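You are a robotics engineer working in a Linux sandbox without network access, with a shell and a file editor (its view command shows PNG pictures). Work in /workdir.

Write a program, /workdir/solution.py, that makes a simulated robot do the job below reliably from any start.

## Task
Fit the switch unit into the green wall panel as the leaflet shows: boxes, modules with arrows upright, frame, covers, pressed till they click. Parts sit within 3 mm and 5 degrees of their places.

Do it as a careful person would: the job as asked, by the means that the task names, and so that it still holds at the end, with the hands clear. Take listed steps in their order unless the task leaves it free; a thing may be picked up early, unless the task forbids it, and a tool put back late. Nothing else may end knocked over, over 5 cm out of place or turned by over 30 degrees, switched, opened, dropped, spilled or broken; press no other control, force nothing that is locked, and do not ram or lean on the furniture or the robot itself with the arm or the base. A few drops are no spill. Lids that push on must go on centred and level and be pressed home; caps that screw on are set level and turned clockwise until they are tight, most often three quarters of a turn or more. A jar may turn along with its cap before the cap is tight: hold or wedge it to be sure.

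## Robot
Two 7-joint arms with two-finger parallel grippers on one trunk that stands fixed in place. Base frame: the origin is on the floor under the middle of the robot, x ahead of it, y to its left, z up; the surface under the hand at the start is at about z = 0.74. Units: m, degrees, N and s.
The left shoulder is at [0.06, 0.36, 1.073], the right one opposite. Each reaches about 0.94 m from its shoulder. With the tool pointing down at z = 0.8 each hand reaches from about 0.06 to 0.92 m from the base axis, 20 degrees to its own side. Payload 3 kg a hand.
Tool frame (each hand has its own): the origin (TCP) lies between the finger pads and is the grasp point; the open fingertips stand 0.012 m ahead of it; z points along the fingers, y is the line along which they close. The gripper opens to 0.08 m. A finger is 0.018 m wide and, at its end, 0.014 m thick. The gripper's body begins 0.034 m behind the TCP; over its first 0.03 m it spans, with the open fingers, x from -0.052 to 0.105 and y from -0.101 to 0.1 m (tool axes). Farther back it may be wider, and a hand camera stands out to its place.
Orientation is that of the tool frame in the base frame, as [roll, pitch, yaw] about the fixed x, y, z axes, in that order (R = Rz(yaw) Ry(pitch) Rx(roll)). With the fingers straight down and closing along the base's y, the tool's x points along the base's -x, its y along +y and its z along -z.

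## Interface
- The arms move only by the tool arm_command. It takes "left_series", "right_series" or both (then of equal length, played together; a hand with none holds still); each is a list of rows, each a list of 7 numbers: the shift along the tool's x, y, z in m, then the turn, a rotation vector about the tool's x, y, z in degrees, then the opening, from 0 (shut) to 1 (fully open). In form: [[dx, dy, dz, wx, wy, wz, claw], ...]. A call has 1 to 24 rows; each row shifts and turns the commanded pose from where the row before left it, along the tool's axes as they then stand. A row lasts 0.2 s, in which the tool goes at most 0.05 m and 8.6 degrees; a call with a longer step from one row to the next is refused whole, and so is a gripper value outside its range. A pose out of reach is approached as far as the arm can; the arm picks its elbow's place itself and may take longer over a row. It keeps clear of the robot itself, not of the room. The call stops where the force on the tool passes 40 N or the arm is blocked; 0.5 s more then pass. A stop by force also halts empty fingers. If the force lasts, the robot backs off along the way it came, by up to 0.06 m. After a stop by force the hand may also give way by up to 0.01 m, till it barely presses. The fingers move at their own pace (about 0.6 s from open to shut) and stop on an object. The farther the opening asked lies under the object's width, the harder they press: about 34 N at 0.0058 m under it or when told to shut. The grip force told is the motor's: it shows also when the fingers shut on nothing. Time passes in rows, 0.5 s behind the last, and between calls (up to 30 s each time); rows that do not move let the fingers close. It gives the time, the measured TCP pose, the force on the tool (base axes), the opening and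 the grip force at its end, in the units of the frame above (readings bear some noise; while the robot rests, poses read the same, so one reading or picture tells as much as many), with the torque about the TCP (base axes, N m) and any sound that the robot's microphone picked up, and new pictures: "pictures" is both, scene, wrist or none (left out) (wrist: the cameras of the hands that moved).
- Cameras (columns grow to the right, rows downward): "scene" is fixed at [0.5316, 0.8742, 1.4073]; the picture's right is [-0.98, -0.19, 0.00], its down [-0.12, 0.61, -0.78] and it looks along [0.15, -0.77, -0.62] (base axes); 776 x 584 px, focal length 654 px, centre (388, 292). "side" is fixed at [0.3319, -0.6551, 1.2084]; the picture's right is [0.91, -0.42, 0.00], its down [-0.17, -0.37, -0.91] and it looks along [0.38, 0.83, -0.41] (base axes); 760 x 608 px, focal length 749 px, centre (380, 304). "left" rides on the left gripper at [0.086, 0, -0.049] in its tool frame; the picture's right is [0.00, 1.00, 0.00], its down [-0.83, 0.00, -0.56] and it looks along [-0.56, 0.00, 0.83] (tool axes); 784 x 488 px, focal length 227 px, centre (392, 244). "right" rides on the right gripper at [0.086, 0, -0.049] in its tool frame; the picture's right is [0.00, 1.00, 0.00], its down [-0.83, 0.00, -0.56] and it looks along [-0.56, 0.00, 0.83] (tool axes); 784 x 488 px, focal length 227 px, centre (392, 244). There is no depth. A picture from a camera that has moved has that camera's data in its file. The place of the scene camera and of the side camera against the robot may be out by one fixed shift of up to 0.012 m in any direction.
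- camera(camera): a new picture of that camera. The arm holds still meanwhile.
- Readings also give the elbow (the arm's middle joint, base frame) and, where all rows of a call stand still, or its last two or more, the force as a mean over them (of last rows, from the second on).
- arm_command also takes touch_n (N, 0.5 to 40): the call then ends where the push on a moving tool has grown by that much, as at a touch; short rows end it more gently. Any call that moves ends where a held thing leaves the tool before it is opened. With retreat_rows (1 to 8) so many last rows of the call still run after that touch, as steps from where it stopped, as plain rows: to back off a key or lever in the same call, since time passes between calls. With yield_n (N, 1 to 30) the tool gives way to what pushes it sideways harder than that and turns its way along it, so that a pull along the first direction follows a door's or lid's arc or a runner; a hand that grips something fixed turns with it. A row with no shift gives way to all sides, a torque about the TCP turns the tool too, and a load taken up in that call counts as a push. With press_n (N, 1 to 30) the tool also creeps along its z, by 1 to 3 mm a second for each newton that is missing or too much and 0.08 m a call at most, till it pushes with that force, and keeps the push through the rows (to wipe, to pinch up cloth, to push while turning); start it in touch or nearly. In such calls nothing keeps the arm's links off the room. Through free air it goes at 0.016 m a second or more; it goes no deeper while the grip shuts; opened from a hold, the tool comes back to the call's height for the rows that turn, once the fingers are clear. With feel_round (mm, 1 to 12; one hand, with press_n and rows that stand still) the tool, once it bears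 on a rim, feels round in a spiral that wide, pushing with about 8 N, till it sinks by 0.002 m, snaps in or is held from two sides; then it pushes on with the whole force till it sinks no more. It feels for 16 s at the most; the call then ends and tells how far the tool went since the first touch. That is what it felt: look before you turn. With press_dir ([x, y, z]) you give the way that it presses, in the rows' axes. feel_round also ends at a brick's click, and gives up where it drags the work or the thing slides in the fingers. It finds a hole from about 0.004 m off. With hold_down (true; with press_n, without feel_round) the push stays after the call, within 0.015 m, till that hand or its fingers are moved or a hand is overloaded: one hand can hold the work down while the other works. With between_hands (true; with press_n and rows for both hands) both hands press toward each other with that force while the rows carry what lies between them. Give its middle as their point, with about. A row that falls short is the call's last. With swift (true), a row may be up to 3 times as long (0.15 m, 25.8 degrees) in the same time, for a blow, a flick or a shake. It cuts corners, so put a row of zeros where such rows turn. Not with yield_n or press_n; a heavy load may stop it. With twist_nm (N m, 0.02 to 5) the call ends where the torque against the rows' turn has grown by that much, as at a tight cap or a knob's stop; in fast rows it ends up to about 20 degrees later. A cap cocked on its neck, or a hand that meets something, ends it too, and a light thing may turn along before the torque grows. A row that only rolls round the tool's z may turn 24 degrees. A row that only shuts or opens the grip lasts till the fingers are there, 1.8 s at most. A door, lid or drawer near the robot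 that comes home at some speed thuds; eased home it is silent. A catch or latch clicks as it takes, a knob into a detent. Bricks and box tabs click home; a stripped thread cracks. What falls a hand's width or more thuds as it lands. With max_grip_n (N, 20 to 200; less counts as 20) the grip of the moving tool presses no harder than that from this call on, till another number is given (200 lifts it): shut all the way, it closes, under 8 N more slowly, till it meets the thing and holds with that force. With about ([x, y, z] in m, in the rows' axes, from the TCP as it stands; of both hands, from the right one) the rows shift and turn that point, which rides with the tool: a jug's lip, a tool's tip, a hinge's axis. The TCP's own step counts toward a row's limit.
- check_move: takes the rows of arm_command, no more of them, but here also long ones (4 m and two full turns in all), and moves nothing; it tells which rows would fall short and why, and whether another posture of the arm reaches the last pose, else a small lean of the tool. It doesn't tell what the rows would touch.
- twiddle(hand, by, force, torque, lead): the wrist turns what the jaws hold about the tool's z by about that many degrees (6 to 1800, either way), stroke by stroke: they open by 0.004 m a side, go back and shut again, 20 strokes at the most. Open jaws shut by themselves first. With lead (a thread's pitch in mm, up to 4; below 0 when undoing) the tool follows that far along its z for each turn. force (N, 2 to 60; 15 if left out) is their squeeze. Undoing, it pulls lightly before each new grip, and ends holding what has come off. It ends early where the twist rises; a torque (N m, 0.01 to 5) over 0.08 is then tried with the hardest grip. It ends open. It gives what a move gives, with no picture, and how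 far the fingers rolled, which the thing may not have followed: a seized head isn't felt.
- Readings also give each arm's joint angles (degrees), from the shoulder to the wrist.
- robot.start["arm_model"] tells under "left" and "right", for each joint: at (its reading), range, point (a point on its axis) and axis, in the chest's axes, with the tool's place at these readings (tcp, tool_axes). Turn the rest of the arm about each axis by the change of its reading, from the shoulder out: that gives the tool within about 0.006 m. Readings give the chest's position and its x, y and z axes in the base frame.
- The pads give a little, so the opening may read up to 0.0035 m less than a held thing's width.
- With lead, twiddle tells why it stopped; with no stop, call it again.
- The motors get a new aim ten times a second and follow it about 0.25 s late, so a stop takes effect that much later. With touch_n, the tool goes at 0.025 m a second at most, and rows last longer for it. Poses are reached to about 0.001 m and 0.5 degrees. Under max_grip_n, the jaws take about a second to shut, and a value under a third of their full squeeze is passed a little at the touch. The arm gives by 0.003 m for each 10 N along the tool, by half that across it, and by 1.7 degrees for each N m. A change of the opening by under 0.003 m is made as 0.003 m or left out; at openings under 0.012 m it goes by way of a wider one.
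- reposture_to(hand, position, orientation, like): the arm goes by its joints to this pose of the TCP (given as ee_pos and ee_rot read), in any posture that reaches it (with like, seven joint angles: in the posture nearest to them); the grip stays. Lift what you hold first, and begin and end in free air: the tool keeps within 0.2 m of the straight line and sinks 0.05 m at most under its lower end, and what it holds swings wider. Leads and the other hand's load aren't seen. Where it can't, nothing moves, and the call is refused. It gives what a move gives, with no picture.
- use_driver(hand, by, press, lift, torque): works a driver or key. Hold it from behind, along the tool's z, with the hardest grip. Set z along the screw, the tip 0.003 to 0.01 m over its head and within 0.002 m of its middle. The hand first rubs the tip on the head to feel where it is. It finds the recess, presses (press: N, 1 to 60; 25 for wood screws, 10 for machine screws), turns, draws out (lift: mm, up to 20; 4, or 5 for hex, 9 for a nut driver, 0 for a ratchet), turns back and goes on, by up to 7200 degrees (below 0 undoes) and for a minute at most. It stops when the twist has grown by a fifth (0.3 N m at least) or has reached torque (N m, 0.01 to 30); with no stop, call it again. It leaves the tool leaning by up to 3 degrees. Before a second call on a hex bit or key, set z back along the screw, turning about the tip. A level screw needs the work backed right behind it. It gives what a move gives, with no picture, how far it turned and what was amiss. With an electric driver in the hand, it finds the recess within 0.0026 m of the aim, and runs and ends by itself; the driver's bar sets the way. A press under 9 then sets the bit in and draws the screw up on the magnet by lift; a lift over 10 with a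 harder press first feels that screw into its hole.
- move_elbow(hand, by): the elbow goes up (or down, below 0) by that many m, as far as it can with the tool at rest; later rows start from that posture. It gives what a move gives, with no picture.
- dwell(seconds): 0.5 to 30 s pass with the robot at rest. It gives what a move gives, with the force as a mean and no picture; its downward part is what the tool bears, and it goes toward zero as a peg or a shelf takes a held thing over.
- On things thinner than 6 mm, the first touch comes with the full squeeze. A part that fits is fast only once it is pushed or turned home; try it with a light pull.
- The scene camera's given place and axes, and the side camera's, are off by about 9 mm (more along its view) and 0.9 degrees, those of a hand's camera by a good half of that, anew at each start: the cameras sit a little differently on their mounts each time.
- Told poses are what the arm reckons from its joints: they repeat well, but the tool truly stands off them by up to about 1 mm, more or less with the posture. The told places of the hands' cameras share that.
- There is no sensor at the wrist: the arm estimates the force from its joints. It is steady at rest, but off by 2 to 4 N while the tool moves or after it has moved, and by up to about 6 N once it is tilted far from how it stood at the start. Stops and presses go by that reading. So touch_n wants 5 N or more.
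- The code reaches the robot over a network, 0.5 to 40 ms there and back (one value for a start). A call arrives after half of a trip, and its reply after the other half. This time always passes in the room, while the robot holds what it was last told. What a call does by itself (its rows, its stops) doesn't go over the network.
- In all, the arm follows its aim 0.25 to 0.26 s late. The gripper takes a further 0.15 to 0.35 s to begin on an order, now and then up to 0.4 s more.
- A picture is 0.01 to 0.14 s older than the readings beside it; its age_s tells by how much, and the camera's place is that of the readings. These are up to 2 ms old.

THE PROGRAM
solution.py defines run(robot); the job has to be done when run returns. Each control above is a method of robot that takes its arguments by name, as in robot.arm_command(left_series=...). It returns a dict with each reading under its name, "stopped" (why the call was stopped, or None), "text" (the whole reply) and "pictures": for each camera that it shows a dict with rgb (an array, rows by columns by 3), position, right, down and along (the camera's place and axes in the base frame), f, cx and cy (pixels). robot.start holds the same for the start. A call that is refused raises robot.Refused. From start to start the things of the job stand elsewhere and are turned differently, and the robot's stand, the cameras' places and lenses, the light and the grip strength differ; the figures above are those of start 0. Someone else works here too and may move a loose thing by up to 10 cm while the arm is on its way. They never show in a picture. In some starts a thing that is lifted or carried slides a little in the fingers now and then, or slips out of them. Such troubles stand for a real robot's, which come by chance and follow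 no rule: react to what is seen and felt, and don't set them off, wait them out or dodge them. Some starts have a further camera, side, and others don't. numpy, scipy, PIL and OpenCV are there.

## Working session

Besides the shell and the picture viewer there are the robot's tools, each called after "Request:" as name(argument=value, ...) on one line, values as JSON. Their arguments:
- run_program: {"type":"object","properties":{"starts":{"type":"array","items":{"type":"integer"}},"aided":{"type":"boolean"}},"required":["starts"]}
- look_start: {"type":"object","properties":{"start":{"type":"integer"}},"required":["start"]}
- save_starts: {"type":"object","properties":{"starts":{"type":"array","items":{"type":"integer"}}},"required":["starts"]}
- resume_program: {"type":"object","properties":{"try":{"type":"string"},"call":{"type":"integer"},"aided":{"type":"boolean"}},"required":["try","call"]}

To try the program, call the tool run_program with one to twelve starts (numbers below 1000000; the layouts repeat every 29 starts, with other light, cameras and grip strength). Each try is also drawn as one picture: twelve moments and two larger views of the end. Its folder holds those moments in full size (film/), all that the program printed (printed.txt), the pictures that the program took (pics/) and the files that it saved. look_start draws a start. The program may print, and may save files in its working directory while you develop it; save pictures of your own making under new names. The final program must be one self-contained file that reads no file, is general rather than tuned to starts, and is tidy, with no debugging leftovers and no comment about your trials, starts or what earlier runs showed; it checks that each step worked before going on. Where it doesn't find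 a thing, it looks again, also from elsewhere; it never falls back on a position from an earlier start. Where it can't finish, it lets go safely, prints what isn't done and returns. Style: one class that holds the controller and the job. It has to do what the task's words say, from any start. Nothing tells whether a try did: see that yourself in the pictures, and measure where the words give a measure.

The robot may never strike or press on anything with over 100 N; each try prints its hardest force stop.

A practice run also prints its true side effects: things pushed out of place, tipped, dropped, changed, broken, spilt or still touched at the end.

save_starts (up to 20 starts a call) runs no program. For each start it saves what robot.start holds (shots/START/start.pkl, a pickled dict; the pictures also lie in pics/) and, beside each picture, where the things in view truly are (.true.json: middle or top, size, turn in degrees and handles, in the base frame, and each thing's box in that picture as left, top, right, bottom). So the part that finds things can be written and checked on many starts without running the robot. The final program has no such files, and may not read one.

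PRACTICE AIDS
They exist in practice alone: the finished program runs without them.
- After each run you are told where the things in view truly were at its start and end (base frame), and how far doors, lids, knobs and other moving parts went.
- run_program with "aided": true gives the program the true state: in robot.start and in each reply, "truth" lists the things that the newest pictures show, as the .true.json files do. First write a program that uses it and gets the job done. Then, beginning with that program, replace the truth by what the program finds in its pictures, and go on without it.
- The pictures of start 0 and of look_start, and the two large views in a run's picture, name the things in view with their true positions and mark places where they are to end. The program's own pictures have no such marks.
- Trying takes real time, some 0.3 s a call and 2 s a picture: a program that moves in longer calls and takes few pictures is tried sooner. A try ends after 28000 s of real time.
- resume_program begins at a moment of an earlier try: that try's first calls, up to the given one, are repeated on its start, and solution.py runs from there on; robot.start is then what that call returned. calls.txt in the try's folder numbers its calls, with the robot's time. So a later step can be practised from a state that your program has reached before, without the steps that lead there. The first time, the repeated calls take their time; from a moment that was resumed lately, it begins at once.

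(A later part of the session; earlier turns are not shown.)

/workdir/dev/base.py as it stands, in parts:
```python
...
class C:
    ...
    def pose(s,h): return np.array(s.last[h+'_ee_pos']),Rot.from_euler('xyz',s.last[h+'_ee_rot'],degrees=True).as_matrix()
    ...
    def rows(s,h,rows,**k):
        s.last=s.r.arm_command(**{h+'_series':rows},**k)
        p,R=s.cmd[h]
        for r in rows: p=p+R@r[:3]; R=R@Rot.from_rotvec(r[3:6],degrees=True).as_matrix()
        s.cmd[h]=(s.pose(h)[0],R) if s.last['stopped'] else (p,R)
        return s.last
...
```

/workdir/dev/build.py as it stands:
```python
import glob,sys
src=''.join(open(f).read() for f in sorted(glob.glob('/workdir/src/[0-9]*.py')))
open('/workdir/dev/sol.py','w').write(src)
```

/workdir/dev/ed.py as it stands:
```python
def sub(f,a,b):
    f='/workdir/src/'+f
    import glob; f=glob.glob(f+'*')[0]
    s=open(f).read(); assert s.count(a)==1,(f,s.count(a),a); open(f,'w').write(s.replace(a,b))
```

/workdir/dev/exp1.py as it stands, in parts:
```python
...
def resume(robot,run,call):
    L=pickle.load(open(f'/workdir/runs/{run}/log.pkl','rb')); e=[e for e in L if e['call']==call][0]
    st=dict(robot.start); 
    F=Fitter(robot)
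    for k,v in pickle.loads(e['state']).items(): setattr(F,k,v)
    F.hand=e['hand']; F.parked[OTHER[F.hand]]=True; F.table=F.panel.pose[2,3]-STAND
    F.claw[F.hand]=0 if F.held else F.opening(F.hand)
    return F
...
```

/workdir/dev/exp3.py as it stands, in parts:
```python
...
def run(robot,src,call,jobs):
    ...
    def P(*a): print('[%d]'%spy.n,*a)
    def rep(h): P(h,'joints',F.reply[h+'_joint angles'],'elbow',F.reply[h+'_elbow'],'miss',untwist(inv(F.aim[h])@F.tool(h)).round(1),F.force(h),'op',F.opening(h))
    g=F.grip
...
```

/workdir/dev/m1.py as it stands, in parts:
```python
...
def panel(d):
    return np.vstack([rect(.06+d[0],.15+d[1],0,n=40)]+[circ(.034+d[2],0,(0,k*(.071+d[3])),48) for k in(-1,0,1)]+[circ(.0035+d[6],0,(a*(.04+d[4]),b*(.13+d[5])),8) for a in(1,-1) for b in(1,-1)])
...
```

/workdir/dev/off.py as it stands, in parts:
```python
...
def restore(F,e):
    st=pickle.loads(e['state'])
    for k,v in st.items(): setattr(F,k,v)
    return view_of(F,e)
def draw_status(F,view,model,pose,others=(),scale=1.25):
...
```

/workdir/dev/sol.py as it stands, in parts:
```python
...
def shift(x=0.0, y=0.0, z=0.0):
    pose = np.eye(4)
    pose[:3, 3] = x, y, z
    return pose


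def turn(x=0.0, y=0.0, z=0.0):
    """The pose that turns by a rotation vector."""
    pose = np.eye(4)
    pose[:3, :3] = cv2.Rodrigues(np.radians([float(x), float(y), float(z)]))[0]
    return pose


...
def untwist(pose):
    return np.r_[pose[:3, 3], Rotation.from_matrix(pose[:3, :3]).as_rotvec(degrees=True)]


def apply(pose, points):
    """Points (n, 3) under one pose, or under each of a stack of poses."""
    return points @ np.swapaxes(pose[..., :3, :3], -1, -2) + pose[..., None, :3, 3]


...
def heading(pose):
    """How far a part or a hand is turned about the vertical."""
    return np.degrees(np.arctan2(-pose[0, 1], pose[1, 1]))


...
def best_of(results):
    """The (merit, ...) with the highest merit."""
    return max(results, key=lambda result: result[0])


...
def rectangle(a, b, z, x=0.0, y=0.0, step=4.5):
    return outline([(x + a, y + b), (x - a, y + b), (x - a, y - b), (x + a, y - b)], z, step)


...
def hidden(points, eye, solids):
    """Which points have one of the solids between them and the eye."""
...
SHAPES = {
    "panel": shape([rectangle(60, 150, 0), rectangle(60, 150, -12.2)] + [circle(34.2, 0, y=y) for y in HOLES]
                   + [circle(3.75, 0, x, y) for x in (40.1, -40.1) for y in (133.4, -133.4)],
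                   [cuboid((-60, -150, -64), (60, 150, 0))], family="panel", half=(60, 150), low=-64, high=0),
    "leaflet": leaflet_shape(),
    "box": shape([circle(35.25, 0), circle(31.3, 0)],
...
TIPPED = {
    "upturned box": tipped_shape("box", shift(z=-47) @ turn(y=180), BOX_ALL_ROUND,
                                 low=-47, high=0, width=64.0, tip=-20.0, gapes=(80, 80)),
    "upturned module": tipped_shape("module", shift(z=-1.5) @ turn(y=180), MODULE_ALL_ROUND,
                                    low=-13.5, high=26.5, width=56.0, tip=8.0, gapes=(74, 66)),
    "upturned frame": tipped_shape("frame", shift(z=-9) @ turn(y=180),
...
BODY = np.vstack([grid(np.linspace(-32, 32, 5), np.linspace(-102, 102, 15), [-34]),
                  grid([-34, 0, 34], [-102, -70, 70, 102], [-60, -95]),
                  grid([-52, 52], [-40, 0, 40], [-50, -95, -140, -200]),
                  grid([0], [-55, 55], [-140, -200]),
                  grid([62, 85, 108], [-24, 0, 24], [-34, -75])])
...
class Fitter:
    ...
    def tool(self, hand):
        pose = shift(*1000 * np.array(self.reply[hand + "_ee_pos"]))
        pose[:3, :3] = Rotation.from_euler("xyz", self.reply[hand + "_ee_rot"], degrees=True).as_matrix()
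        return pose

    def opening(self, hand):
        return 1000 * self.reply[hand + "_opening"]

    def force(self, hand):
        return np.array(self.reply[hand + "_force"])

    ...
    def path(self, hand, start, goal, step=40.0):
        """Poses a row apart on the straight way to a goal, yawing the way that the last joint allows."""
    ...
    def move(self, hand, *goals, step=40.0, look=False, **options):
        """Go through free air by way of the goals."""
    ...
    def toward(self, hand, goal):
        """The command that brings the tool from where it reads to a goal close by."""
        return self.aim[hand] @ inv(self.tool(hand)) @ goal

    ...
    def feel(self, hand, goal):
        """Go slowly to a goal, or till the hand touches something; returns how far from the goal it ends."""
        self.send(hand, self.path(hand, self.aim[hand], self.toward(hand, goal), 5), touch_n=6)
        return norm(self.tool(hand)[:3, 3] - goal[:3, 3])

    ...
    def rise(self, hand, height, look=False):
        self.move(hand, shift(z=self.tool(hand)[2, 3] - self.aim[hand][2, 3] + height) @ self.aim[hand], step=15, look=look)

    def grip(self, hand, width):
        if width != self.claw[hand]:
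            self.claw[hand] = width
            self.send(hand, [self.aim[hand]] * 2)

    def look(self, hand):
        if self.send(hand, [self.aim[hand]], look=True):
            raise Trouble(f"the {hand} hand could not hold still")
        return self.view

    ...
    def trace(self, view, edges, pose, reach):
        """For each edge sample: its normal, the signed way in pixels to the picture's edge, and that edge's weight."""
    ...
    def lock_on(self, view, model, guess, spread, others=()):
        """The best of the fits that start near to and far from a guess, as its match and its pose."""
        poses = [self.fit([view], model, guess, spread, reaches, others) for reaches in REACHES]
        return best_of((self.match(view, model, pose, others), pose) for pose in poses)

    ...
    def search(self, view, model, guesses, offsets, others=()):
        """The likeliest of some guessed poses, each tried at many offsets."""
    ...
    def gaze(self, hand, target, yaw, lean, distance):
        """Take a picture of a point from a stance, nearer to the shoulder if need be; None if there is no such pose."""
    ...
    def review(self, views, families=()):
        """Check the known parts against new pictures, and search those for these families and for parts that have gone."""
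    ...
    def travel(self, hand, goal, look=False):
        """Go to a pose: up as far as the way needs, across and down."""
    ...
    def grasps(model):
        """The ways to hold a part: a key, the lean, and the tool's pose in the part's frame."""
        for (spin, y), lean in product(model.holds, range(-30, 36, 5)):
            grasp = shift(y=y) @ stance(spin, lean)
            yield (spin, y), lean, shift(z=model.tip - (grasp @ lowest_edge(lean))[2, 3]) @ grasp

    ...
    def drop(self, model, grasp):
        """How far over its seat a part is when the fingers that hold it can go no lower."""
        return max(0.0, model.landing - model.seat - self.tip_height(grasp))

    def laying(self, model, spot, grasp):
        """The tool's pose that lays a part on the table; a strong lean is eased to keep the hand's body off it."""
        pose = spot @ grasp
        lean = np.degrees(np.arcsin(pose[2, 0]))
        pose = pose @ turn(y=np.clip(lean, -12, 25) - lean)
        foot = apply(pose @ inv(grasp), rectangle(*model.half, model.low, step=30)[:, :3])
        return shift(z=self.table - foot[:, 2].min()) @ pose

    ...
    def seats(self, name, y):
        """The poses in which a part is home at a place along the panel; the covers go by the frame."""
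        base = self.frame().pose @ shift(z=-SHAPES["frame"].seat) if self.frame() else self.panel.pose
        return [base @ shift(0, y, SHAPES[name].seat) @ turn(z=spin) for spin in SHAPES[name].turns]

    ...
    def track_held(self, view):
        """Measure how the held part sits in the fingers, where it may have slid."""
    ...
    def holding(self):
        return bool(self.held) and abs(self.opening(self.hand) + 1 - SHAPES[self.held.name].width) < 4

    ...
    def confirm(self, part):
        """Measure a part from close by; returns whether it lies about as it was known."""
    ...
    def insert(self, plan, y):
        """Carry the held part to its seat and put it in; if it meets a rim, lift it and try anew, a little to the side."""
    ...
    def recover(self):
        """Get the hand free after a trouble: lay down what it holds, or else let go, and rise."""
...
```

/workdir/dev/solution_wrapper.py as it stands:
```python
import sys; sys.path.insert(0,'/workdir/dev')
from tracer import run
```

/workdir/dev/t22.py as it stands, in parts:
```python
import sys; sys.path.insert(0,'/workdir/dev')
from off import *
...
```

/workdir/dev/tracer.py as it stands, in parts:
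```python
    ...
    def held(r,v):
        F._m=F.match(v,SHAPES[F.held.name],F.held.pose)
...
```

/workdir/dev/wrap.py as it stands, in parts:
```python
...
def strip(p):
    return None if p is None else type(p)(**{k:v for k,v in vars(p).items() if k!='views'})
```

```bash
cd /workdir && cat > /tmp/t.py <<'EOF'
import glob,re,numpy as np
for f in sorted(glob.glob('/workdir/runs/01[0-8]*/trace.txt')):
    name=None; rows=[]; out=[]
    def flush():
        if rows:
            r=np.array(rows); nom={'box':(0,0,-11),'frame':None}.get(name)
            out.append(f"{name.split()[0][:4]}{lean}:{r[0,0]:.0f},{r[0,2]:.0f}"+(f"→{r[-1,0]:.0f},{r[-1,2]:.0f}" if np.ptp(r[:,[0,2]],axis=0).max()>1.5 else ''))
    for l in open(f):
        m=re.search(r'PLAN (.*?) -?[\d.]+ (left|right).*lean (\d+)',l)
        if m: flush(); name=m[1]; lean='' if m[3]=='0' else '/'+m[3]; rows=[]
        m=re.search(r'in tool (\S+) (\S+) (\S+)',l)
        if m: rows.append([float(x) for x in m.groups()])
        if 'call' in l and 'left the tool' in l: out.append('LOST '+name)
    flush(); print(f.split('/')[3],' '.join(out))
EOF
python3 /tmp/t.py
```

```text
010_start2 box:-0,-11 box:0,-7 box:-0,-12 dimm:-0,18→-0,18 swit:0,13 sock:-0,14 LOST frame fram:-0,6 sock:-0,3 rock:2,0→3,-1 knob:-0,3 knob:1,2
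011_start12 box:0,-11 box:-3,-8 box:-0,-11 dimm:-0,14 swit:-0,14 sock:-0,14 fram:-0,6 sock:-1,2 rock:-1,3 knob:0,3
011_start2 box:1,-12 box:-0,-11 box:0,-12 dimm:-0,19 swit:-0,14 sock:-1,13 fram:0,5 sock:0,2 rock:-1,2 rock:-0,3 knob:-1,2
011_start26 box:-0,-11 box:1,-10 box:0,-12 dimm:-1,14 swit:0,14 sock:-0,14 fram:-1,6 sock:-0,3 rock:-0,2 knob:0,2
011_start7 box:1,-11 box:1,-12 box:0,-13 dimm/5:-0,14 swit:-1,13 sock:0,14 fram/5:-1,8 fram:-0,6 sock/5:-0,3 rock:-1,2 rock:-1,3 knob:0,2
012_start16 box:0,-11 box:0,-11 box:0,-12 dimm:-0,13 swit:-0,13 sock:-0,13 fram:-0,6
012_start18 box:0,-11 box:1,-11 box:1,-11 dimm/30:7,15 swit:-0,13 sock:-1,13 LOST frame fram:0,6 sock:1,2 LOST rocker cover rock:-2,3 knob:0,4
012_start21 box:-0,-12 box:-0,-12 box:0,-11 dimm:-1,14 swit:-1,14 sock:-0,14 fram/20:-3,8 sock/10:-1,4 rock:0,3 knob:1,3
012_start27 box:-0,-10 box:-0,-11 box:1,-11 dimm:-1,14 swit:0,14 sock:-2,14 fram/5:-1,7 sock/25:4,6→8,4 sock:1,2 rock:1,2 knob:0,2
012_start3 box:0,-11 box:1,-11 box:1,-11 dimm:-0,13 swit:-0,18 sock:-1,13 fram/10:-1,7 sock/30:-4,10 rock:0,3 knob:-0,4
012_start6 box:0,-11 box:-0,-12 box:-0,-12 dimm/5:-2,14 LOST switch module
015_start16 box:1,-11 box:0,-11 box:1,-12 dimm:1,13 swit:-1,13 sock:-0,13 fram:0,6 sock:0,4 rock:-1,5 knob:-0,5
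015_start17 box:-0,-11 box:-1,-12 box:0,-11 dimm:0,13 swit:-0,14 sock:-1,13 fram:0,7 sock:0,5 rock:-1,5 knob:-0,4
015_start27 box:-0,-11 box:0,-12 box:0,-11 dimm:-1,14 swit:-0,14 sock:-0,14 fram/5:-1,6 sock/25:5,7→18,1 sock:0,4 rock:-1,5→-1,5 knob:1,5
015_start28 box:0,-11 box:0,-11 box:1,-12 dimm:0,14 swit:0,13 sock:1,14 fram:-0,6 sock/20:-2,7 rock:-1,4 knob:1,4
015_start3 box:0,-11 box:-0,-11 box:0,-11 dimm:-0,13 swit:-1,13 sock/5:1,14 fram/10:-2,7 sock/30:-4,7 rock:-1,5 knob:-0,4
015_start6 box:1,-10 box:-0,-11 box:0,-12 dimm/5:-1,13 swit:-1,15 sock/20:6,17 fram:-1,6 sock/25:-4,10 rock:-0,5 knob:0,5
018_start2035 box:1,-11 box:1,-11 box:0,-12 dimm:-0,13 swit:-0,13 sock/25:6,15 fram/5:-1,6 sock/10:1,5 rock:-1,4 knob:1,4
018_start2041 box:0,-11 box:-0,-12 box:-0,-11 dimm:0,16 swit/5:-0,14 sock:-1,13 fram:0,6 sock:-0,5 rock:0,4 knob:-0,4
018_start2055 box:0,-11 box:-0,-11 box:0,-12 dimm/5:1,14 swit:-0,13 sock:0,13 fram:-0,6 sock:-0,5 rock:-1,4 knob:1,5
018_start2069 box:-0,-12 box:0,-11 box:0,-12 dimm/5:1,14 swit:-1,13 sock:-1,14 fram:-0,6 sock:-0,3 rock:-0,4→1,2 knob:-1,6
018_start2083 box:0,-12 box:0,-11 box:1,-11 dimm:0,13 swit:-0,13→-1,20 sock:-0,17 fram:0,5 sock:0,4 rock:0,10 knob:-0,4
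018_start2097 box:-0,-11 box:-0,-11 box:0,-11 dimm:-1,13 swit:-1,14 sock:-1,14 LOST frame
018_start2111 box:1,-11 box:1,-12 box:0,-12 dimm:-0,13 swit:0,13 sock:-1,14 fram:1,6 sock:1,4 rock:-0,6→-1,6 knob:-1,4
018_start2125 box:1,-11 box:0,-11 box:-0,-12 dimm:0,13 swit:-1,13 sock:-0,13 fram:-0,6 sock:0,5 rock:-1,5 knob:0,5
```

```bash
cd /workdir && cat > solution.py <<'EOF'
import sys; sys.path.insert(0,'/workdir/dev')
from sol import *
from exp1 import resume
import numpy as np
def run(robot):
    F=resume(robot,'018_start2097',175); h=F.hand; F.claw[h]=0
    def rep(t):
        F.look(h)
        try: F.track_held(F.view); g=untwist(inv(F.held.grasp))[:3]; print(t,'t',F.reply['time'],'op',F.opening(h),'in tool',g,'pose',untwist(F.held.pose),F.reply[h+'_moment'],F.force(h))
        except Trouble as e: print(t,e,F.reply['time']); return True
    rep('start')
    for i in range(5):
        try: F.rise(h,15)
        except Trouble as e: print(e)
        if rep('rise'): break
EOF
```

```text
(no output)
```

Request:
resume_program(try="018_start2097", call=174, aided=true)

```text
start 2097: the program ran to its end; ended at 363 s after 11 calls; force stops 0; side effects: triple frame is still touched; picture: runs/031_start2097/film.png
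truly, at the start (base frame, m): grey triple frame middle [0.8, 0.05, 0.764], turned -90.0 degrees; orange cavity box middle [0.625, 0.267, 0.775], turned -90.0 degrees; orange cavity box middle [0.625, 0.37, 0.775], turned -90.0 degrees; orange cavity box middle [0.73, 0.267, 0.775], turned -90.0 degrees; black switch module middle [0.625, -0.27, 0.772], turned -90.0 degrees; rocker cover middle [0.765, 0.381, 0.761], turned 175.0 degrees; blue dimmer module middle [0.758, -0.176, 0.772], turned 1.0 degrees; knob cover middle [0.817, -0.289, 0.764], turned 142.0 degrees; red socket module middle [0.535, -0.204, 0.76], turned -88.0 degrees; socket cover middle [0.836, 0.254, 0.761], turned 178.0 degrees; green wall panel middle [0.65, 0.05, 0.784], turned -90.0 degrees; switch kit board middle [0.71, 0.05, 0.75], turned -90.0 degrees
truly, at the end (base frame, m): grey triple frame middle [0.8, 0.05, 0.859], turned -90.0 degrees; orange cavity box middle [0.65, 0.12, 0.794], turned -95.0 degrees; orange cavity box middle [0.65, 0.049, 0.794], turned -122.0 degrees; orange cavity box middle [0.65, -0.022, 0.794], turned -120.0 degrees; black switch module middle [0.65, 0.12, 0.811], turned -90.0 degrees; rocker cover middle [0.765, 0.381, 0.761], turned 176.0 degrees; blue dimmer module middle [0.65, 0.049, 0.811], turned -90.0 degrees; knob cover middle [0.817, -0.289, 0.764], turned 142.0 degrees; red socket module middle [0.65, -0.022, 0.811], turned -90.0 degrees; socket cover middle [0.836, 0.254, 0.761], turned 178.0 degrees; switch kit board middle [0.71, 0.05, 0.75], turned -90.0 degrees; green wall panel middle [0.65, 0.049, 0.784], turned -90.0 degrees; switch unit leaflet middle [1.043, -0.024, 0.873], turned -87.0 degrees
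start t 352.6 op 13.0 in tool [-0.4 35.7  7.6] pose [799.9  49.  790.1   0.1   0.   -0.4] [0.33, -0.02, 0.1] [-0.7 -1.3 -0.6]
rise t 354.5 op 13.0 in tool [-0.4 35.7  7.7] pose [799.6  49.6 805.8   0.1   0.1  -0.5] [0.2, -0.3, 0.06] [-1.5 -1.8 -2.7]
rise t 357.2 op 13.0 in tool [-0.5 35.7  7.7] pose [799.5  49.7 820.7   0.1   0.1  -0.5] [0.09, -0.15, 0.0] [-0.8 -0.7 -2.2]
rise t 358.9 op 13.0 in tool [-0.5 35.7  7.7] pose [799.8  49.4 835.4   0.2   0.   -0.5] [0.33, -0.07, 0.06] [-1.4 -0.9 -1.8]
rise t 360.7 op 13.0 in tool [-0.5 35.7  7.7] pose [799.9  49.3 849.9   0.2   0.   -0.6] [0.24, -0.06, 0.01] [-0.6 -0.4 -1.4]
rise t 362.6 op 13.0 in tool [-0.5 35.7  7.7] pose [799.7  49.5 864.6   0.2   0.   -0.6] [0.09, -0.02, -0.19] [-1.6 -0.3 -2.4]
```

```bash
cd /workdir && cat > solution.py <<'EOF'
import sys; sys.path.insert(0,'/workdir/dev')
from sol import *
from exp1 import resume
import numpy as np
def run(robot):
    F=resume(robot,'018_start2097',175); h=F.hand; F.claw[h]=0
    def rep(t):
        F.look(h)
        try: F.track_held(F.view); g=untwist(inv(F.held.grasp))[:3]; print(t,'t',F.reply['time'],'op',F.opening(h),'in tool',g,'pose',untwist(F.held.pose))
        except Trouble as e: print(t,e,F.reply['time']); return True
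    rep('start'); home=F.aim[h]
    send=F.send
    def s(hand,poses,*a,**k):
        if len(poses)>2 and not hasattr(F,'shown'): F.shown=1; print([p[:3,3].round() for p in poses])
        return send(hand,poses,*a,**k)
    F.send=s
    for i in range(4):
        try:
            F.travel(h,F.seats('frame',0)[0]@shift(z=28)@F.held.grasp); 
            if rep('there'): break
            F.travel(h,home)
        except Trouble as e: print(e)
        if rep('back'): break
EOF
```

```text
(no output)
```

Request:
resume_program(try="018_start2097", call=174, aided=true)

```text
start 2097: the program ran to its end; ended at 356 s after 3 calls; force stops 0; side effects: none; picture: runs/032_start2097/film.png
truly, at the start (base frame, m): grey triple frame middle [0.8, 0.05, 0.764], turned -90.0 degrees; orange cavity box middle [0.625, 0.267, 0.775], turned -90.0 degrees; orange cavity box middle [0.625, 0.37, 0.775], turned -90.0 degrees; orange cavity box middle [0.73, 0.267, 0.775], turned -90.0 degrees; black switch module middle [0.625, -0.27, 0.772], turned -90.0 degrees; rocker cover middle [0.765, 0.381, 0.761], turned 175.0 degrees; blue dimmer module middle [0.758, -0.176, 0.772], turned 1.0 degrees; knob cover middle [0.817, -0.289, 0.764], turned 142.0 degrees; red socket module middle [0.535, -0.204, 0.76], turned -88.0 degrees; socket cover middle [0.836, 0.254, 0.761], turned 178.0 degrees; green wall panel middle [0.65, 0.05, 0.784], turned -90.0 degrees; switch kit board middle [0.71, 0.05, 0.75], turned -90.0 degrees
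truly, at the end (base frame, m): grey triple frame middle [0.776, 0.053, 0.764], turned -88.0 degrees; orange cavity box middle [0.65, 0.049, 0.794], turned -122.0 degrees; orange cavity box middle [0.65, -0.022, 0.794], turned -120.0 degrees; black switch module middle [0.65, 0.12, 0.811], turned -90.0 degrees; rocker cover middle [0.765, 0.381, 0.761], turned 176.0 degrees; blue dimmer module middle [0.65, 0.049, 0.811], turned -90.0 degrees; knob cover middle [0.817, -0.289, 0.764], turned 142.0 degrees; red socket module middle [0.65, -0.022, 0.811], turned -90.0 degrees; socket cover middle [0.836, 0.254, 0.761], turned 178.0 degrees; green wall panel middle [0.65, 0.049, 0.784], turned -90.0 degrees; switch kit board middle [0.71, 0.05, 0.75], turned -90.0 degrees; switch unit leaflet middle [1.043, -0.024, 0.873], turned -87.0 degrees
start t 353.4 op 13.0 in tool [-0.4 35.7  7.7] pose [799.9  49.  790.    0.1   0.   -0.4]
[array([800.,  85., 827.]), array([800.,  85., 857.]), array([762.,  85., 859.]), array([724.,  85., 861.]), array([687.,  85., 863.]), array([649.,  85., 864.]), array([649.,  85., 864.])]
the left hand was stopped: stopped in row 7 (left hand): the held thing left the tool; the commanded pose is now the measured one
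back the frame has slipped out of the fingers 356.2
```

```bash
cd /workdir && cat > solution.py <<'EOF'
import sys; sys.path.insert(0,'/workdir/dev')
from sol import *
from exp1 import resume
import numpy as np
def run(robot):
    F=resume(robot,'018_start2097',175); h=F.hand; F.claw[h]=0
    def rep(t):
        F.look(h)
        try: F.track_held(F.view); g=untwist(inv(F.held.grasp))[:3]; print(t,'t',F.reply['time'],'op',F.opening(h),'in tool',g,'pose',untwist(F.held.pose),F.reply[h+'_joint angles'])
        except Trouble as e: print(t,e,F.reply['time']); return True
    rep('start'); home=F.aim[h]
    for d,step in (((0,0,60),31),((-38,0,0),10),((38,0,0),10),((-76,0,0),20),((76,0,0),20),((-150,0,0),39),((150,0,0),39),((0,0,-60),31)):
        try: F.move(h,shift(*d)@F.aim[h],step=step)
        except Trouble as e: print(e)
        if rep(str(d)): return
    try: F.move(h,shift(z=60)@F.aim[h],shift(-150,0,66)@F.aim[h])
    except Trouble as e: print(e)
    rep('corner')
EOF
```

```text
(no output)
```

Request:
resume_program(try="018_start2097", call=174, aided=true)

```text
start 2097: the program ran to its end; ended at 362 s after 9 calls; force stops 0; side effects: none; picture: runs/033_start2097/film.png
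truly, at the start (base frame, m): grey triple frame middle [0.8, 0.05, 0.764], turned -90.0 degrees; orange cavity box middle [0.625, 0.267, 0.775], turned -90.0 degrees; orange cavity box middle [0.625, 0.37, 0.775], turned -90.0 degrees; orange cavity box middle [0.73, 0.267, 0.775], turned -90.0 degrees; black switch module middle [0.625, -0.27, 0.772], turned -90.0 degrees; rocker cover middle [0.765, 0.381, 0.761], turned 175.0 degrees; blue dimmer module middle [0.758, -0.176, 0.772], turned 1.0 degrees; knob cover middle [0.817, -0.289, 0.764], turned 142.0 degrees; red socket module middle [0.535, -0.204, 0.76], turned -88.0 degrees; socket cover middle [0.836, 0.254, 0.761], turned 178.0 degrees; green wall panel middle [0.65, 0.05, 0.784], turned -90.0 degrees; switch kit board middle [0.71, 0.05, 0.75], turned -90.0 degrees
truly, at the end (base frame, m): grey triple frame middle [0.731, 0.05, 0.789], turned -90.0 degrees; orange cavity box middle [0.65, 0.12, 0.794], turned -95.0 degrees; orange cavity box middle [0.65, 0.049, 0.794], turned -122.0 degrees; orange cavity box middle [0.65, -0.022, 0.794], turned -120.0 degrees; black switch module middle [0.65, 0.12, 0.811], turned -90.0 degrees; rocker cover middle [0.765, 0.381, 0.761], turned 176.0 degrees; blue dimmer module middle [0.65, 0.049, 0.811], turned -90.0 degrees; knob cover middle [0.817, -0.289, 0.764], turned 142.0 degrees; red socket module middle [0.65, -0.022, 0.811], turned -90.0 degrees; socket cover middle [0.836, 0.254, 0.761], turned 178.0 degrees; green wall panel middle [0.65, 0.049, 0.784], turned -90.0 degrees; switch kit board middle [0.71, 0.05, 0.75], turned -90.0 degrees; switch unit leaflet middle [1.043, -0.024, 0.873], turned -87.0 degrees
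start t 352.6 op 13.0 in tool [-0.4 35.7  7.7] pose [799.9  49.  790.1   0.1   0.   -0.4] [4.8, 67.0, 27.5, 59.4, -33.0, 55.3, -146.3]
(0, 0, 60) t 354.6 op 13.0 in tool [-0.4 35.7  7.7] pose [799.7  49.3 850.1   0.1   0.   -0.5] [3.6, 60.9, 28.9, 61.9, -31.6, 59.1, -146.7]
(-38, 0, 0) t 357.7 op 13.0 in tool [-0.5 35.7  7.7] pose [761.4  48.6 850.2  -0.    0.2  -0.5] [-0.8, 54.0, 31.6, 76.5, -33.7, 53.7, -142.0]
(38, 0, 0) t 360.0 op 13.0 in tool [-0.5 35.7  7.7] pose [799.7  48.9 850.3  -0.    0.2  -0.6] [2.8, 61.6, 30.6, 61.3, -32.9, 59.8, -146.3]
the left hand was stopped: stopped in row 4 (left hand): the held thing left the tool; the commanded pose is now the measured one
(-76, 0, 0) the frame has slipped out of the fingers 362.5
```

```bash
cd /workdir && sed -i 's/for d,step in (.*/for d,step in (((0,0,60),31),((-30,0,0),8),((-30,0,0),8),((-30,0,0),8),((-60,0,0),8),((60,0,0),15),((-60,0,0),20),((150,0,0),39),((-150,0,0),39),((150,0,0),39),((0,0,-60),31)):/' solution.py
```

```text
(no output)
```

Request:
resume_program(try="018_start2097", call=174, aided=true)

```text
start 2097: the program ran to its end; ended at 360 s after 7 calls; force stops 0; side effects: none; picture: runs/034_start2097/film.png
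truly, at the start (base frame, m): grey triple frame middle [0.8, 0.05, 0.764], turned -90.0 degrees; orange cavity box middle [0.625, 0.267, 0.775], turned -90.0 degrees; orange cavity box middle [0.625, 0.37, 0.775], turned -90.0 degrees; orange cavity box middle [0.73, 0.267, 0.775], turned -90.0 degrees; black switch module middle [0.625, -0.27, 0.772], turned -90.0 degrees; rocker cover middle [0.765, 0.381, 0.761], turned 175.0 degrees; blue dimmer module middle [0.758, -0.176, 0.772], turned 1.0 degrees; knob cover middle [0.817, -0.289, 0.764], turned 142.0 degrees; red socket module middle [0.535, -0.204, 0.76], turned -88.0 degrees; socket cover middle [0.836, 0.254, 0.761], turned 178.0 degrees; green wall panel middle [0.65, 0.05, 0.784], turned -90.0 degrees; switch kit board middle [0.71, 0.05, 0.75], turned -90.0 degrees
truly, at the end (base frame, m): grey triple frame middle [0.75, 0.052, 0.764], turned -90.0 degrees; orange cavity box middle [0.65, 0.12, 0.794], turned -95.0 degrees; orange cavity box middle [0.65, 0.049, 0.794], turned -122.0 degrees; orange cavity box middle [0.65, -0.022, 0.794], turned -120.0 degrees; black switch module middle [0.65, 0.12, 0.811], turned -90.0 degrees; rocker cover middle [0.765, 0.381, 0.761], turned 176.0 degrees; blue dimmer module middle [0.65, 0.049, 0.811], turned -90.0 degrees; knob cover middle [0.817, -0.289, 0.764], turned 142.0 degrees; red socket module middle [0.65, -0.022, 0.811], turned -90.0 degrees; socket cover middle [0.836, 0.254, 0.761], turned 178.0 degrees; switch kit board middle [0.71, 0.05, 0.75], turned -90.0 degrees; green wall panel middle [0.65, 0.049, 0.784], turned -90.0 degrees; switch unit leaflet middle [1.043, -0.024, 0.873], turned -87.0 degrees
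start t 352.6 op 13.0 in tool [-0.4 35.7  7.7] pose [799.9  49.  790.1   0.1   0.   -0.4] [4.8, 67.0, 27.5, 59.4, -33.0, 55.3, -146.3]
(0, 0, 60) t 355.3 op 13.0 in tool [-0.4 35.7  7.7] pose [799.6  49.5 849.4   0.1   0.   -0.5] [3.6, 60.9, 28.9, 62.0, -31.6, 59.0, -146.7]
(-30, 0, 0) t 357.6 op 13.0 in tool [-0.5 35.7  7.7] pose [769.7  49.4 849.3  -0.1   0.3  -0.5] [0.9, 54.9, 29.7, 73.9, -31.8, 54.3, -143.6]
the left hand was stopped: stopped in row 4 (left hand): the held thing left the tool; the commanded pose is now the measured one
(-30, 0, 0) the frame has slipped out of the fingers 360.1
```

```bash
cd /workdir && cat > solution.py <<'EOF'
import sys; sys.path.insert(0,'/workdir/dev')
from sol import *
from exp1 import resume
import numpy as np
def run(robot):
    F=resume(robot,'018_start2097',170); h=F.hand; m=SHAPES['frame']
    F.look(h); part=[p for p in F.loose if p.name=='frame'][0]; F.confirm(part)
    m.tip=-14.5; m.width=26.8
    g=[g for k,l,g in F.grasps(m) if k==(180,35.5) and l==-5][0]
    F.grip(h,36); F.move(h,F.toward(h,part.pose@shift(z=20)@g),step=8); print('miss',F.feel(h,part.pose@g)); F.grip(h,0); F.held=Record(name='frame',grasp=g); F.rise(h,20)
    def rep(t):
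        F.look(h)
        try: F.track_held(F.view); g=untwist(inv(F.held.grasp))[:3]; print(t,'t',F.reply['time'],'op',F.opening(h),'in tool',g,'pose',untwist(F.held.pose))
        except Trouble as e: print(t,e,F.reply['time']); return True
    rep('start'); home=F.aim[h]
    for d,step in (((0,0,70),39),((-150,0,0),39),((150,0,0),39),((-150,0,0),39)):
        try: F.move(h,shift(*d)@F.aim[h],step=step)
        except Trouble as e: print(e)
        if rep(str(d)): return
EOF
```

```text
(no output)
```

Request:
resume_program(try="018_start2097", call=170, aided=true)

```text
start 2097: the program crashed; ended at 354 s after 6 calls; force stops 0; side effects: none; picture: runs/035_start2097/film.png
truly, at the start (base frame, m): grey triple frame middle [0.8, 0.05, 0.764], turned -90.0 degrees; orange cavity box middle [0.625, 0.267, 0.775], turned -90.0 degrees; orange cavity box middle [0.625, 0.37, 0.775], turned -90.0 degrees; orange cavity box middle [0.73, 0.267, 0.775], turned -90.0 degrees; black switch module middle [0.625, -0.27, 0.772], turned -90.0 degrees; rocker cover middle [0.765, 0.381, 0.761], turned 175.0 degrees; blue dimmer module middle [0.758, -0.176, 0.772], turned 1.0 degrees; knob cover middle [0.817, -0.289, 0.764], turned 142.0 degrees; red socket module middle [0.535, -0.204, 0.76], turned -88.0 degrees; socket cover middle [0.836, 0.254, 0.761], turned 178.0 degrees; green wall panel middle [0.65, 0.05, 0.784], turned -90.0 degrees; switch kit board middle [0.71, 0.05, 0.75], turned -90.0 degrees
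truly, at the end (base frame, m): grey triple frame middle [0.8, 0.05, 0.764], turned -90.0 degrees; orange cavity box middle [0.65, 0.12, 0.794], turned -95.0 degrees; orange cavity box middle [0.65, 0.049, 0.794], turned -122.0 degrees; orange cavity box middle [0.65, -0.022, 0.794], turned -120.0 degrees; black switch module middle [0.65, 0.12, 0.811], turned -90.0 degrees; rocker cover middle [0.765, 0.381, 0.761], turned 176.0 degrees; blue dimmer module middle [0.65, 0.049, 0.811], turned -90.0 degrees; knob cover middle [0.817, -0.289, 0.764], turned 142.0 degrees; red socket module middle [0.65, -0.022, 0.811], turned -90.0 degrees; socket cover middle [0.836, 0.254, 0.761], turned 178.0 degrees; switch kit board middle [0.71, 0.05, 0.75], turned -90.0 degrees; green wall panel middle [0.65, 0.049, 0.784], turned -90.0 degrees; switch unit leaflet middle [1.043, -0.024, 0.873], turned -87.0 degrees
miss 20.60084065742979
Traceback (most recent call last):
  File "solution.py", line 10, in run
    F.grip(h,36); F.move(h,F.toward(h,part.pose@shift(z=20)@g),step=8); print('miss',F.feel(h,part.pose@g)); F.grip(h,0); F.held=Record(name='frame',grasp=g); F.rise(h,20)
                                                                                                                                                               ~~~~~~^^^^^^
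  File "/workdir/dev/sol.py", line 459, in rise
    self.move(hand, shift(z=self.tool(hand)[2, 3] - self.aim[hand][2, 3] + height) @ self.aim[hand], step=15, look=look)
    ~~~~~~~~~^^^^^^^^^^^^^^^^^^^^^^^^^^^^^^^^^^^^^^^^^^^^^^^^^^^^^^^^^^^^^^^^^^^^^^^^^^^^^^^^^^^^^^^^^^^^^^^^^^^^^^^^^^^
  File "/workdir/dev/sol.py", line 418, in move
    raise Trouble(f"the {hand} hand fell short of its goal")
sol.Trouble: the left hand fell short of its goal
```

View /workdir/runs/033_start2097/film.png

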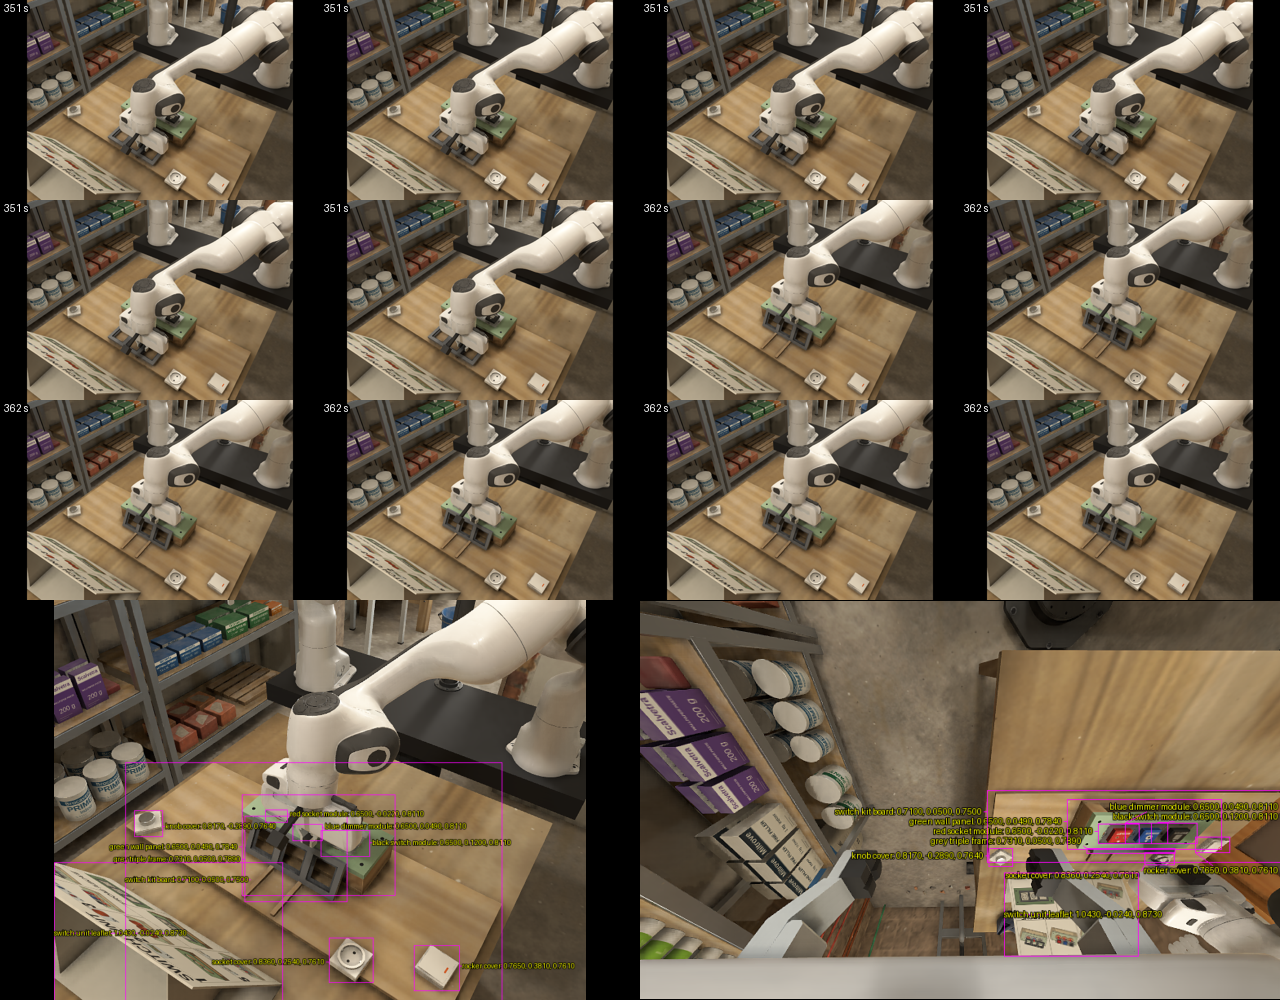

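```bash
cd /workdir && sed -i 's/l==-5/l==5/' solution.py
```

```text
(no output)
```

Request:
resume_program(try="018_start2097", call=170, aided=true)

```text
start 2097: the program ran to its end; ended at 364 s after 15 calls; force stops 0; side effects: triple frame is still touched; picture: runs/036_start2097/film.png
truly, at the start (base frame, m): grey triple frame middle [0.8, 0.05, 0.764], turned -90.0 degrees; orange cavity box middle [0.625, 0.267, 0.775], turned -90.0 degrees; orange cavity box middle [0.625, 0.37, 0.775], turned -90.0 degrees; orange cavity box middle [0.73, 0.267, 0.775], turned -90.0 degrees; black switch module middle [0.625, -0.27, 0.772], turned -90.0 degrees; rocker cover middle [0.765, 0.381, 0.761], turned 175.0 degrees; blue dimmer module middle [0.758, -0.176, 0.772], turned 1.0 degrees; knob cover middle [0.817, -0.289, 0.764], turned 142.0 degrees; red socket module middle [0.535, -0.204, 0.76], turned -88.0 degrees; socket cover middle [0.836, 0.254, 0.761], turned 178.0 degrees; green wall panel middle [0.65, 0.05, 0.784], turned -90.0 degrees; switch kit board middle [0.71, 0.05, 0.75], turned -90.0 degrees
truly, at the end (base frame, m): grey triple frame middle [0.65, 0.05, 0.854], turned -90.0 degrees; orange cavity box middle [0.65, 0.049, 0.794], turned -122.0 degrees; black switch module middle [0.65, 0.12, 0.811], turned -90.0 degrees; rocker cover middle [0.765, 0.381, 0.761], turned 176.0 degrees; blue dimmer module middle [0.65, 0.049, 0.811], turned -90.0 degrees; knob cover middle [0.817, -0.289, 0.764], turned 142.0 degrees; red socket module middle [0.65, -0.022, 0.811], turned -90.0 degrees; socket cover middle [0.836, 0.254, 0.761], turned 178.0 degrees; green wall panel middle [0.65, 0.049, 0.784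], turned -90.0 degrees; switch kit board middle [0.71, 0.05, 0.75], turned -90.0 degrees; switch unit leaflet middle [1.043, -0.024, 0.873], turned -87.0 degrees
miss 0.5754946044373042
start t 355.5 op 25.6 in tool [-0.4 35.7 -2.5] pose [799.5  50.1 789.3   0.   -0.   -0.4]
(0, 0, 70) t 357.4 op 25.6 in tool [-0.4 35.7 -2.5] pose [799.2  50.3 859.    0.   -0.1  -0.4]
(-150, 0, 0) t 359.9 op 25.6 in tool [-0.3 35.7 -2.5] pose [649.5  50.3 859.8  -0.1   0.3  -0.3]
(150, 0, 0) t 362.2 op 25.6 in tool [-0.4 35.7 -2.5] pose [799.8  50.1 860.2  -0.1   0.3  -0.3]
(-150, 0, 0) t 364.5 op 25.6 in tool [-0.3 35.7 -2.5] pose [649.7  49.6 859.5  -0.1   0.3  -0.3]
```

```bash
cd /workdir && cat > solution.py <<'EOF'
import sys; sys.path.insert(0,'/workdir/dev')
from sol import *
from exp1 import resume
import numpy as np
def run(robot):
    F=resume(robot,'018_start2097',170); h=F.hand; m=SHAPES['frame']
    F.look(h); part=[p for p in F.loose if p.name=='frame'][0]; F.confirm(part); home=part.pose.copy()
    for i in range(16):
        deep=i%2; m.tip,m.width=(-14.5,26.8) if deep else (-6,14.2)
        g=[g for k,l,g in F.grasps(m) if k==(180,35.5) and l==5][0]
        F.held=None; F.grip(h,36 if deep else 26); F.move(h,part.pose@shift(z=32)@g,look=True); part.score=1
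        _,part.pose=best_of(F.lock_on(F.view,m,shift(x,y)@part.pose,(8,8,4,5,5,8)) for x,y in product((0,-20,20),(0,-15,15,-30,30,-45,45)))
        F.move(h,F.toward(h,part.pose@shift(z=16)@g),step=8); miss=F.feel(h,part.pose@g); F.grip(h,0); F.held=Record(name='frame',grasp=g)
        try:
            F.rise(h,20,look=True); F.track_held(F.view); a=untwist(inv(F.held.grasp))[:3]
            F.move(h,shift(z=40)@F.aim[h],shift(0,70,40)@F.aim[h],shift(z=30)@home@g,look=True); F.track_held(F.view)
            print(i,'deep' if deep else 'shallow','miss %.1f'%miss,a,untwist(inv(F.held.grasp))[:3])
            F.feel(h,shift(z=-3)@home@F.held.grasp); F.held=None; F.grip(h,36 if deep else 26); F.rise(h,25); part.pose=home.copy()
        except Trouble as e:
            print(i,deep,'LOST',e); F.held=None; F.grip(h,40); F.rise(h,60,look=True); F.loose=[]; F.upset={'frame'}; F.gaze(h,home[:3,3],180,15,220); F.review([F.view],['frame']); print([(p.name,untwist(p.pose)) for p in F.loose])
            if not F.loose or F.loose[0].name!='frame': return
            part=F.loose[0]
            if abs(heading(part.pose))>90: part.pose=part.pose@turn(z=180)
EOF
```

```text
(no output)
```

Request:
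resume_program(try="018_start2097", call=170, aided=true)

```text
start 2097: the program ran to its end; ended at 420 s after 50 calls; force stops 0; side effects: none; picture: runs/037_start2097/film.png
truly, at the start (base frame, m): grey triple frame middle [0.8, 0.05, 0.764], turned -90.0 degrees; orange cavity box middle [0.625, 0.267, 0.775], turned -90.0 degrees; orange cavity box middle [0.625, 0.37, 0.775], turned -90.0 degrees; orange cavity box middle [0.73, 0.267, 0.775], turned -90.0 degrees; black switch module middle [0.625, -0.27, 0.772], turned -90.0 degrees; rocker cover middle [0.765, 0.381, 0.761], turned 175.0 degrees; blue dimmer module middle [0.758, -0.176, 0.772], turned 1.0 degrees; knob cover middle [0.817, -0.289, 0.764], turned 142.0 degrees; red socket module middle [0.535, -0.204, 0.76], turned -88.0 degrees; socket cover middle [0.836, 0.254, 0.761], turned 178.0 degrees; green wall panel middle [0.65, 0.05, 0.784], turned -90.0 degrees; switch kit board middle [0.71, 0.05, 0.75], turned -90.0 degrees
truly, at the end (base frame, m): grey triple frame middle [0.801, 0.052, 0.764], turned -91.0 degrees; orange cavity box middle [0.65, 0.049, 0.794], turned -122.0 degrees; black switch module middle [0.65, 0.12, 0.811], turned -90.0 degrees; rocker cover middle [0.765, 0.381, 0.761], turned 176.0 degrees; blue dimmer module middle [0.65, 0.049, 0.811], turned -90.0 degrees; knob cover middle [0.817, -0.289, 0.764], turned 142.0 degrees; red socket module middle [0.65, -0.022, 0.811], turned -90.0 degrees; socket cover middle [0.836, 0.254, 0.761], turned 178.0 degrees; switch kit board middle [0.71, 0.05, 0.75], turned -90.0 degrees; green wall panel middle [0.65, 0.049, 0.784], turned -90.0 degrees; switch unit leaflet middle [1.043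, -0.024, 0.873], turned -87.0 degrees
0 shallow miss 1.1 [-0.7 35.7  7.1] [-0.7 35.7  7.1]
1 deep miss 0.9 [-0.6 35.6 -1.8] [-0.6 35.7 -1.8]
2 shallow miss 0.6 [-0.7 35.7  7. ] [-0.7 35.7  7. ]
3 deep miss 0.9 [ 0.7 35.7 -1.9] [ 0.3 35.9  1.3]
4 0 LOST the left hand was stopped: stopped in row 3 (left hand): the held thing left the tool; the commanded pose is now the measured one
[]
```

```bash
cd /workdir && cat > /tmp/e5.py <<'EOF'
import sys; sys.path.insert(0,'/workdir/dev')
from ed import sub
sub('1','''SHAPES.update(TIPPED)
''','''SHAPES.update(TIPPED)

# Where the frame lies on its rests, the fingers can reach right through it for a firmer hold.
RAISED_FRAME = Record(**{**vars(SHAPES["frame"]), "width": 26.8, "tip": -14.5, "gapes": (36, 33), "stops": (23,)})
''')
sub('5','''        model, options = SHAPES[part.name], []
''','''        raised = part.name == "frame" and "frame" not in self.upset and 26 < part.pose[2, 3] - self.table < 34
        model, options = RAISED_FRAME if raised else SHAPES[part.name], []
''')
sub('5','''Record(cost=cost, part=part, hand=hand, key=key, grasp=grasp, take=take, hover=hover,
                                          seat=number,''','''Record(cost=cost, part=part, model=model, hand=hand, key=key, grasp=grasp, take=take,
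                                          hover=hover, seat=number,''')
sub('5','''for gape in SHAPES[plan.part.name].gapes}''','''for gape in plan.model.gapes}''')
sub('5','''            model = SHAPES[self.held.name]
''','''            model = self.held.model
''')
sub('6','''        part, model = self.held, SHAPES[self.held.name]
        if not self.holding():''','''        part, model = self.held, self.held.model
        if not self.holding():''')
sub('6','''+ 1 - SHAPES[self.held.name].width) < 4''','''+ 1 - self.held.model.width) < 4''')
sub('6','''Record(name=part.name, grasp=plan.grasp)''','''Record(name=part.name, model=plan.model, grasp=plan.grasp)''')
sub('6','''self.drop(SHAPES[part.name], part.grasp)) @ part.grasp, BODY)''','''self.drop(part.model, part.grasp)) @ part.grasp, BODY)''')
sub('6','''        hand, part, model = self.hand, self.held, SHAPES[self.held.name]

        def miss''','''        hand, part, model = self.hand, self.held, self.held.model

        def miss''')
sub('6','''        hand, part, model = self.hand, self.held, SHAPES[self.held.name]
        self.travel''','''        hand, part, model = self.hand, self.held, self.held.model
        self.travel''')
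sub('6','''        model, self.held = SHAPES[self.held.name], None''','''        model, self.held = self.held.model, None''')
sub('6','''self.laying(SHAPES[part.name], spot, part.grasp))''','''self.laying(part.model, spot, part.grasp))''')
sub('6','''        model, upright = SHAPES[part.name], SHAPES[SHAPES[part.name].family]''','''        model, upright = part.model, SHAPES[part.model.family]''')
sub('6','''Record(name=model.family, grasp=grasp)''','''Record(name=model.family, model=upright, grasp=grasp)''')
sub('6','''[SHAPES[plan.part.name].family])''','''[plan.model.family])''')
sub('5','''        foot = apply(pose @ inv(grasp), rectangle(*model.half, model.low, step=30)[:, :3])''','''        foot = apply(pose @ inv(grasp), rectangle(*model.half, min(model.low, model.tip), step=30)[:, :3])''')
sub('7','''        self.held = None
        self.grip(hand, min(80, max(self.opening(hand) + 8, self.claw[hand])))
        self.rise(hand, 50)
''','''        lost, self.held = self.held, None
        self.grip(hand, min(80, max(self.opening(hand) + 8, self.claw[hand])))
        self.rise(hand, 50)
        self.grip(hand, 80)
        if lost and self.gaze(hand, np.r_[self.tool(hand)[:2, 3], self.table], 0, 10, 300):
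            self.review([self.view], [lost.model.family])
''')
sub('7','''                    self.recover()
                    self.grip(self.hand, 80)
''','''                    self.recover()
''')
sub('4','''(0, 380), (30, 170))''','''(0, 380), (30, 170), (-340, 170))''')
sub('3','''            points = points[~hidden(points, eye, behind) & (abs(apply(inv(self.panel.pose), points)[:, :2]) < (340, 520)).all(1)]
''','''            around = apply(inv(self.panel.pose @ shift(-100)), points)[:, :2]
            points = points[~hidden(points, eye, behind) & (abs(around) < (440, 520)).all(1)]
''')
EOF
python3 /tmp/e5.py && python3 dev/build.py && grep -n "SHAPES\[self.held" src/*; sed -i "s/k!='views'/k not in('views','model')/" dev/wrap.py && sed -i "s/    F.hand=e\['hand'\];/    if F.held: F.held.model=SHAPES[F.held.name]\n    F.hand=e['hand'];/" dev/exp1.py && sed -i "s/    return view_of(F,e)$/    if F.held: F.held.model=SHAPES[F.held.name]\n    return view_of(F,e)/" dev/off.py && cp dev/solution_wrapper.py solution.py
```

```text
(no output)
```

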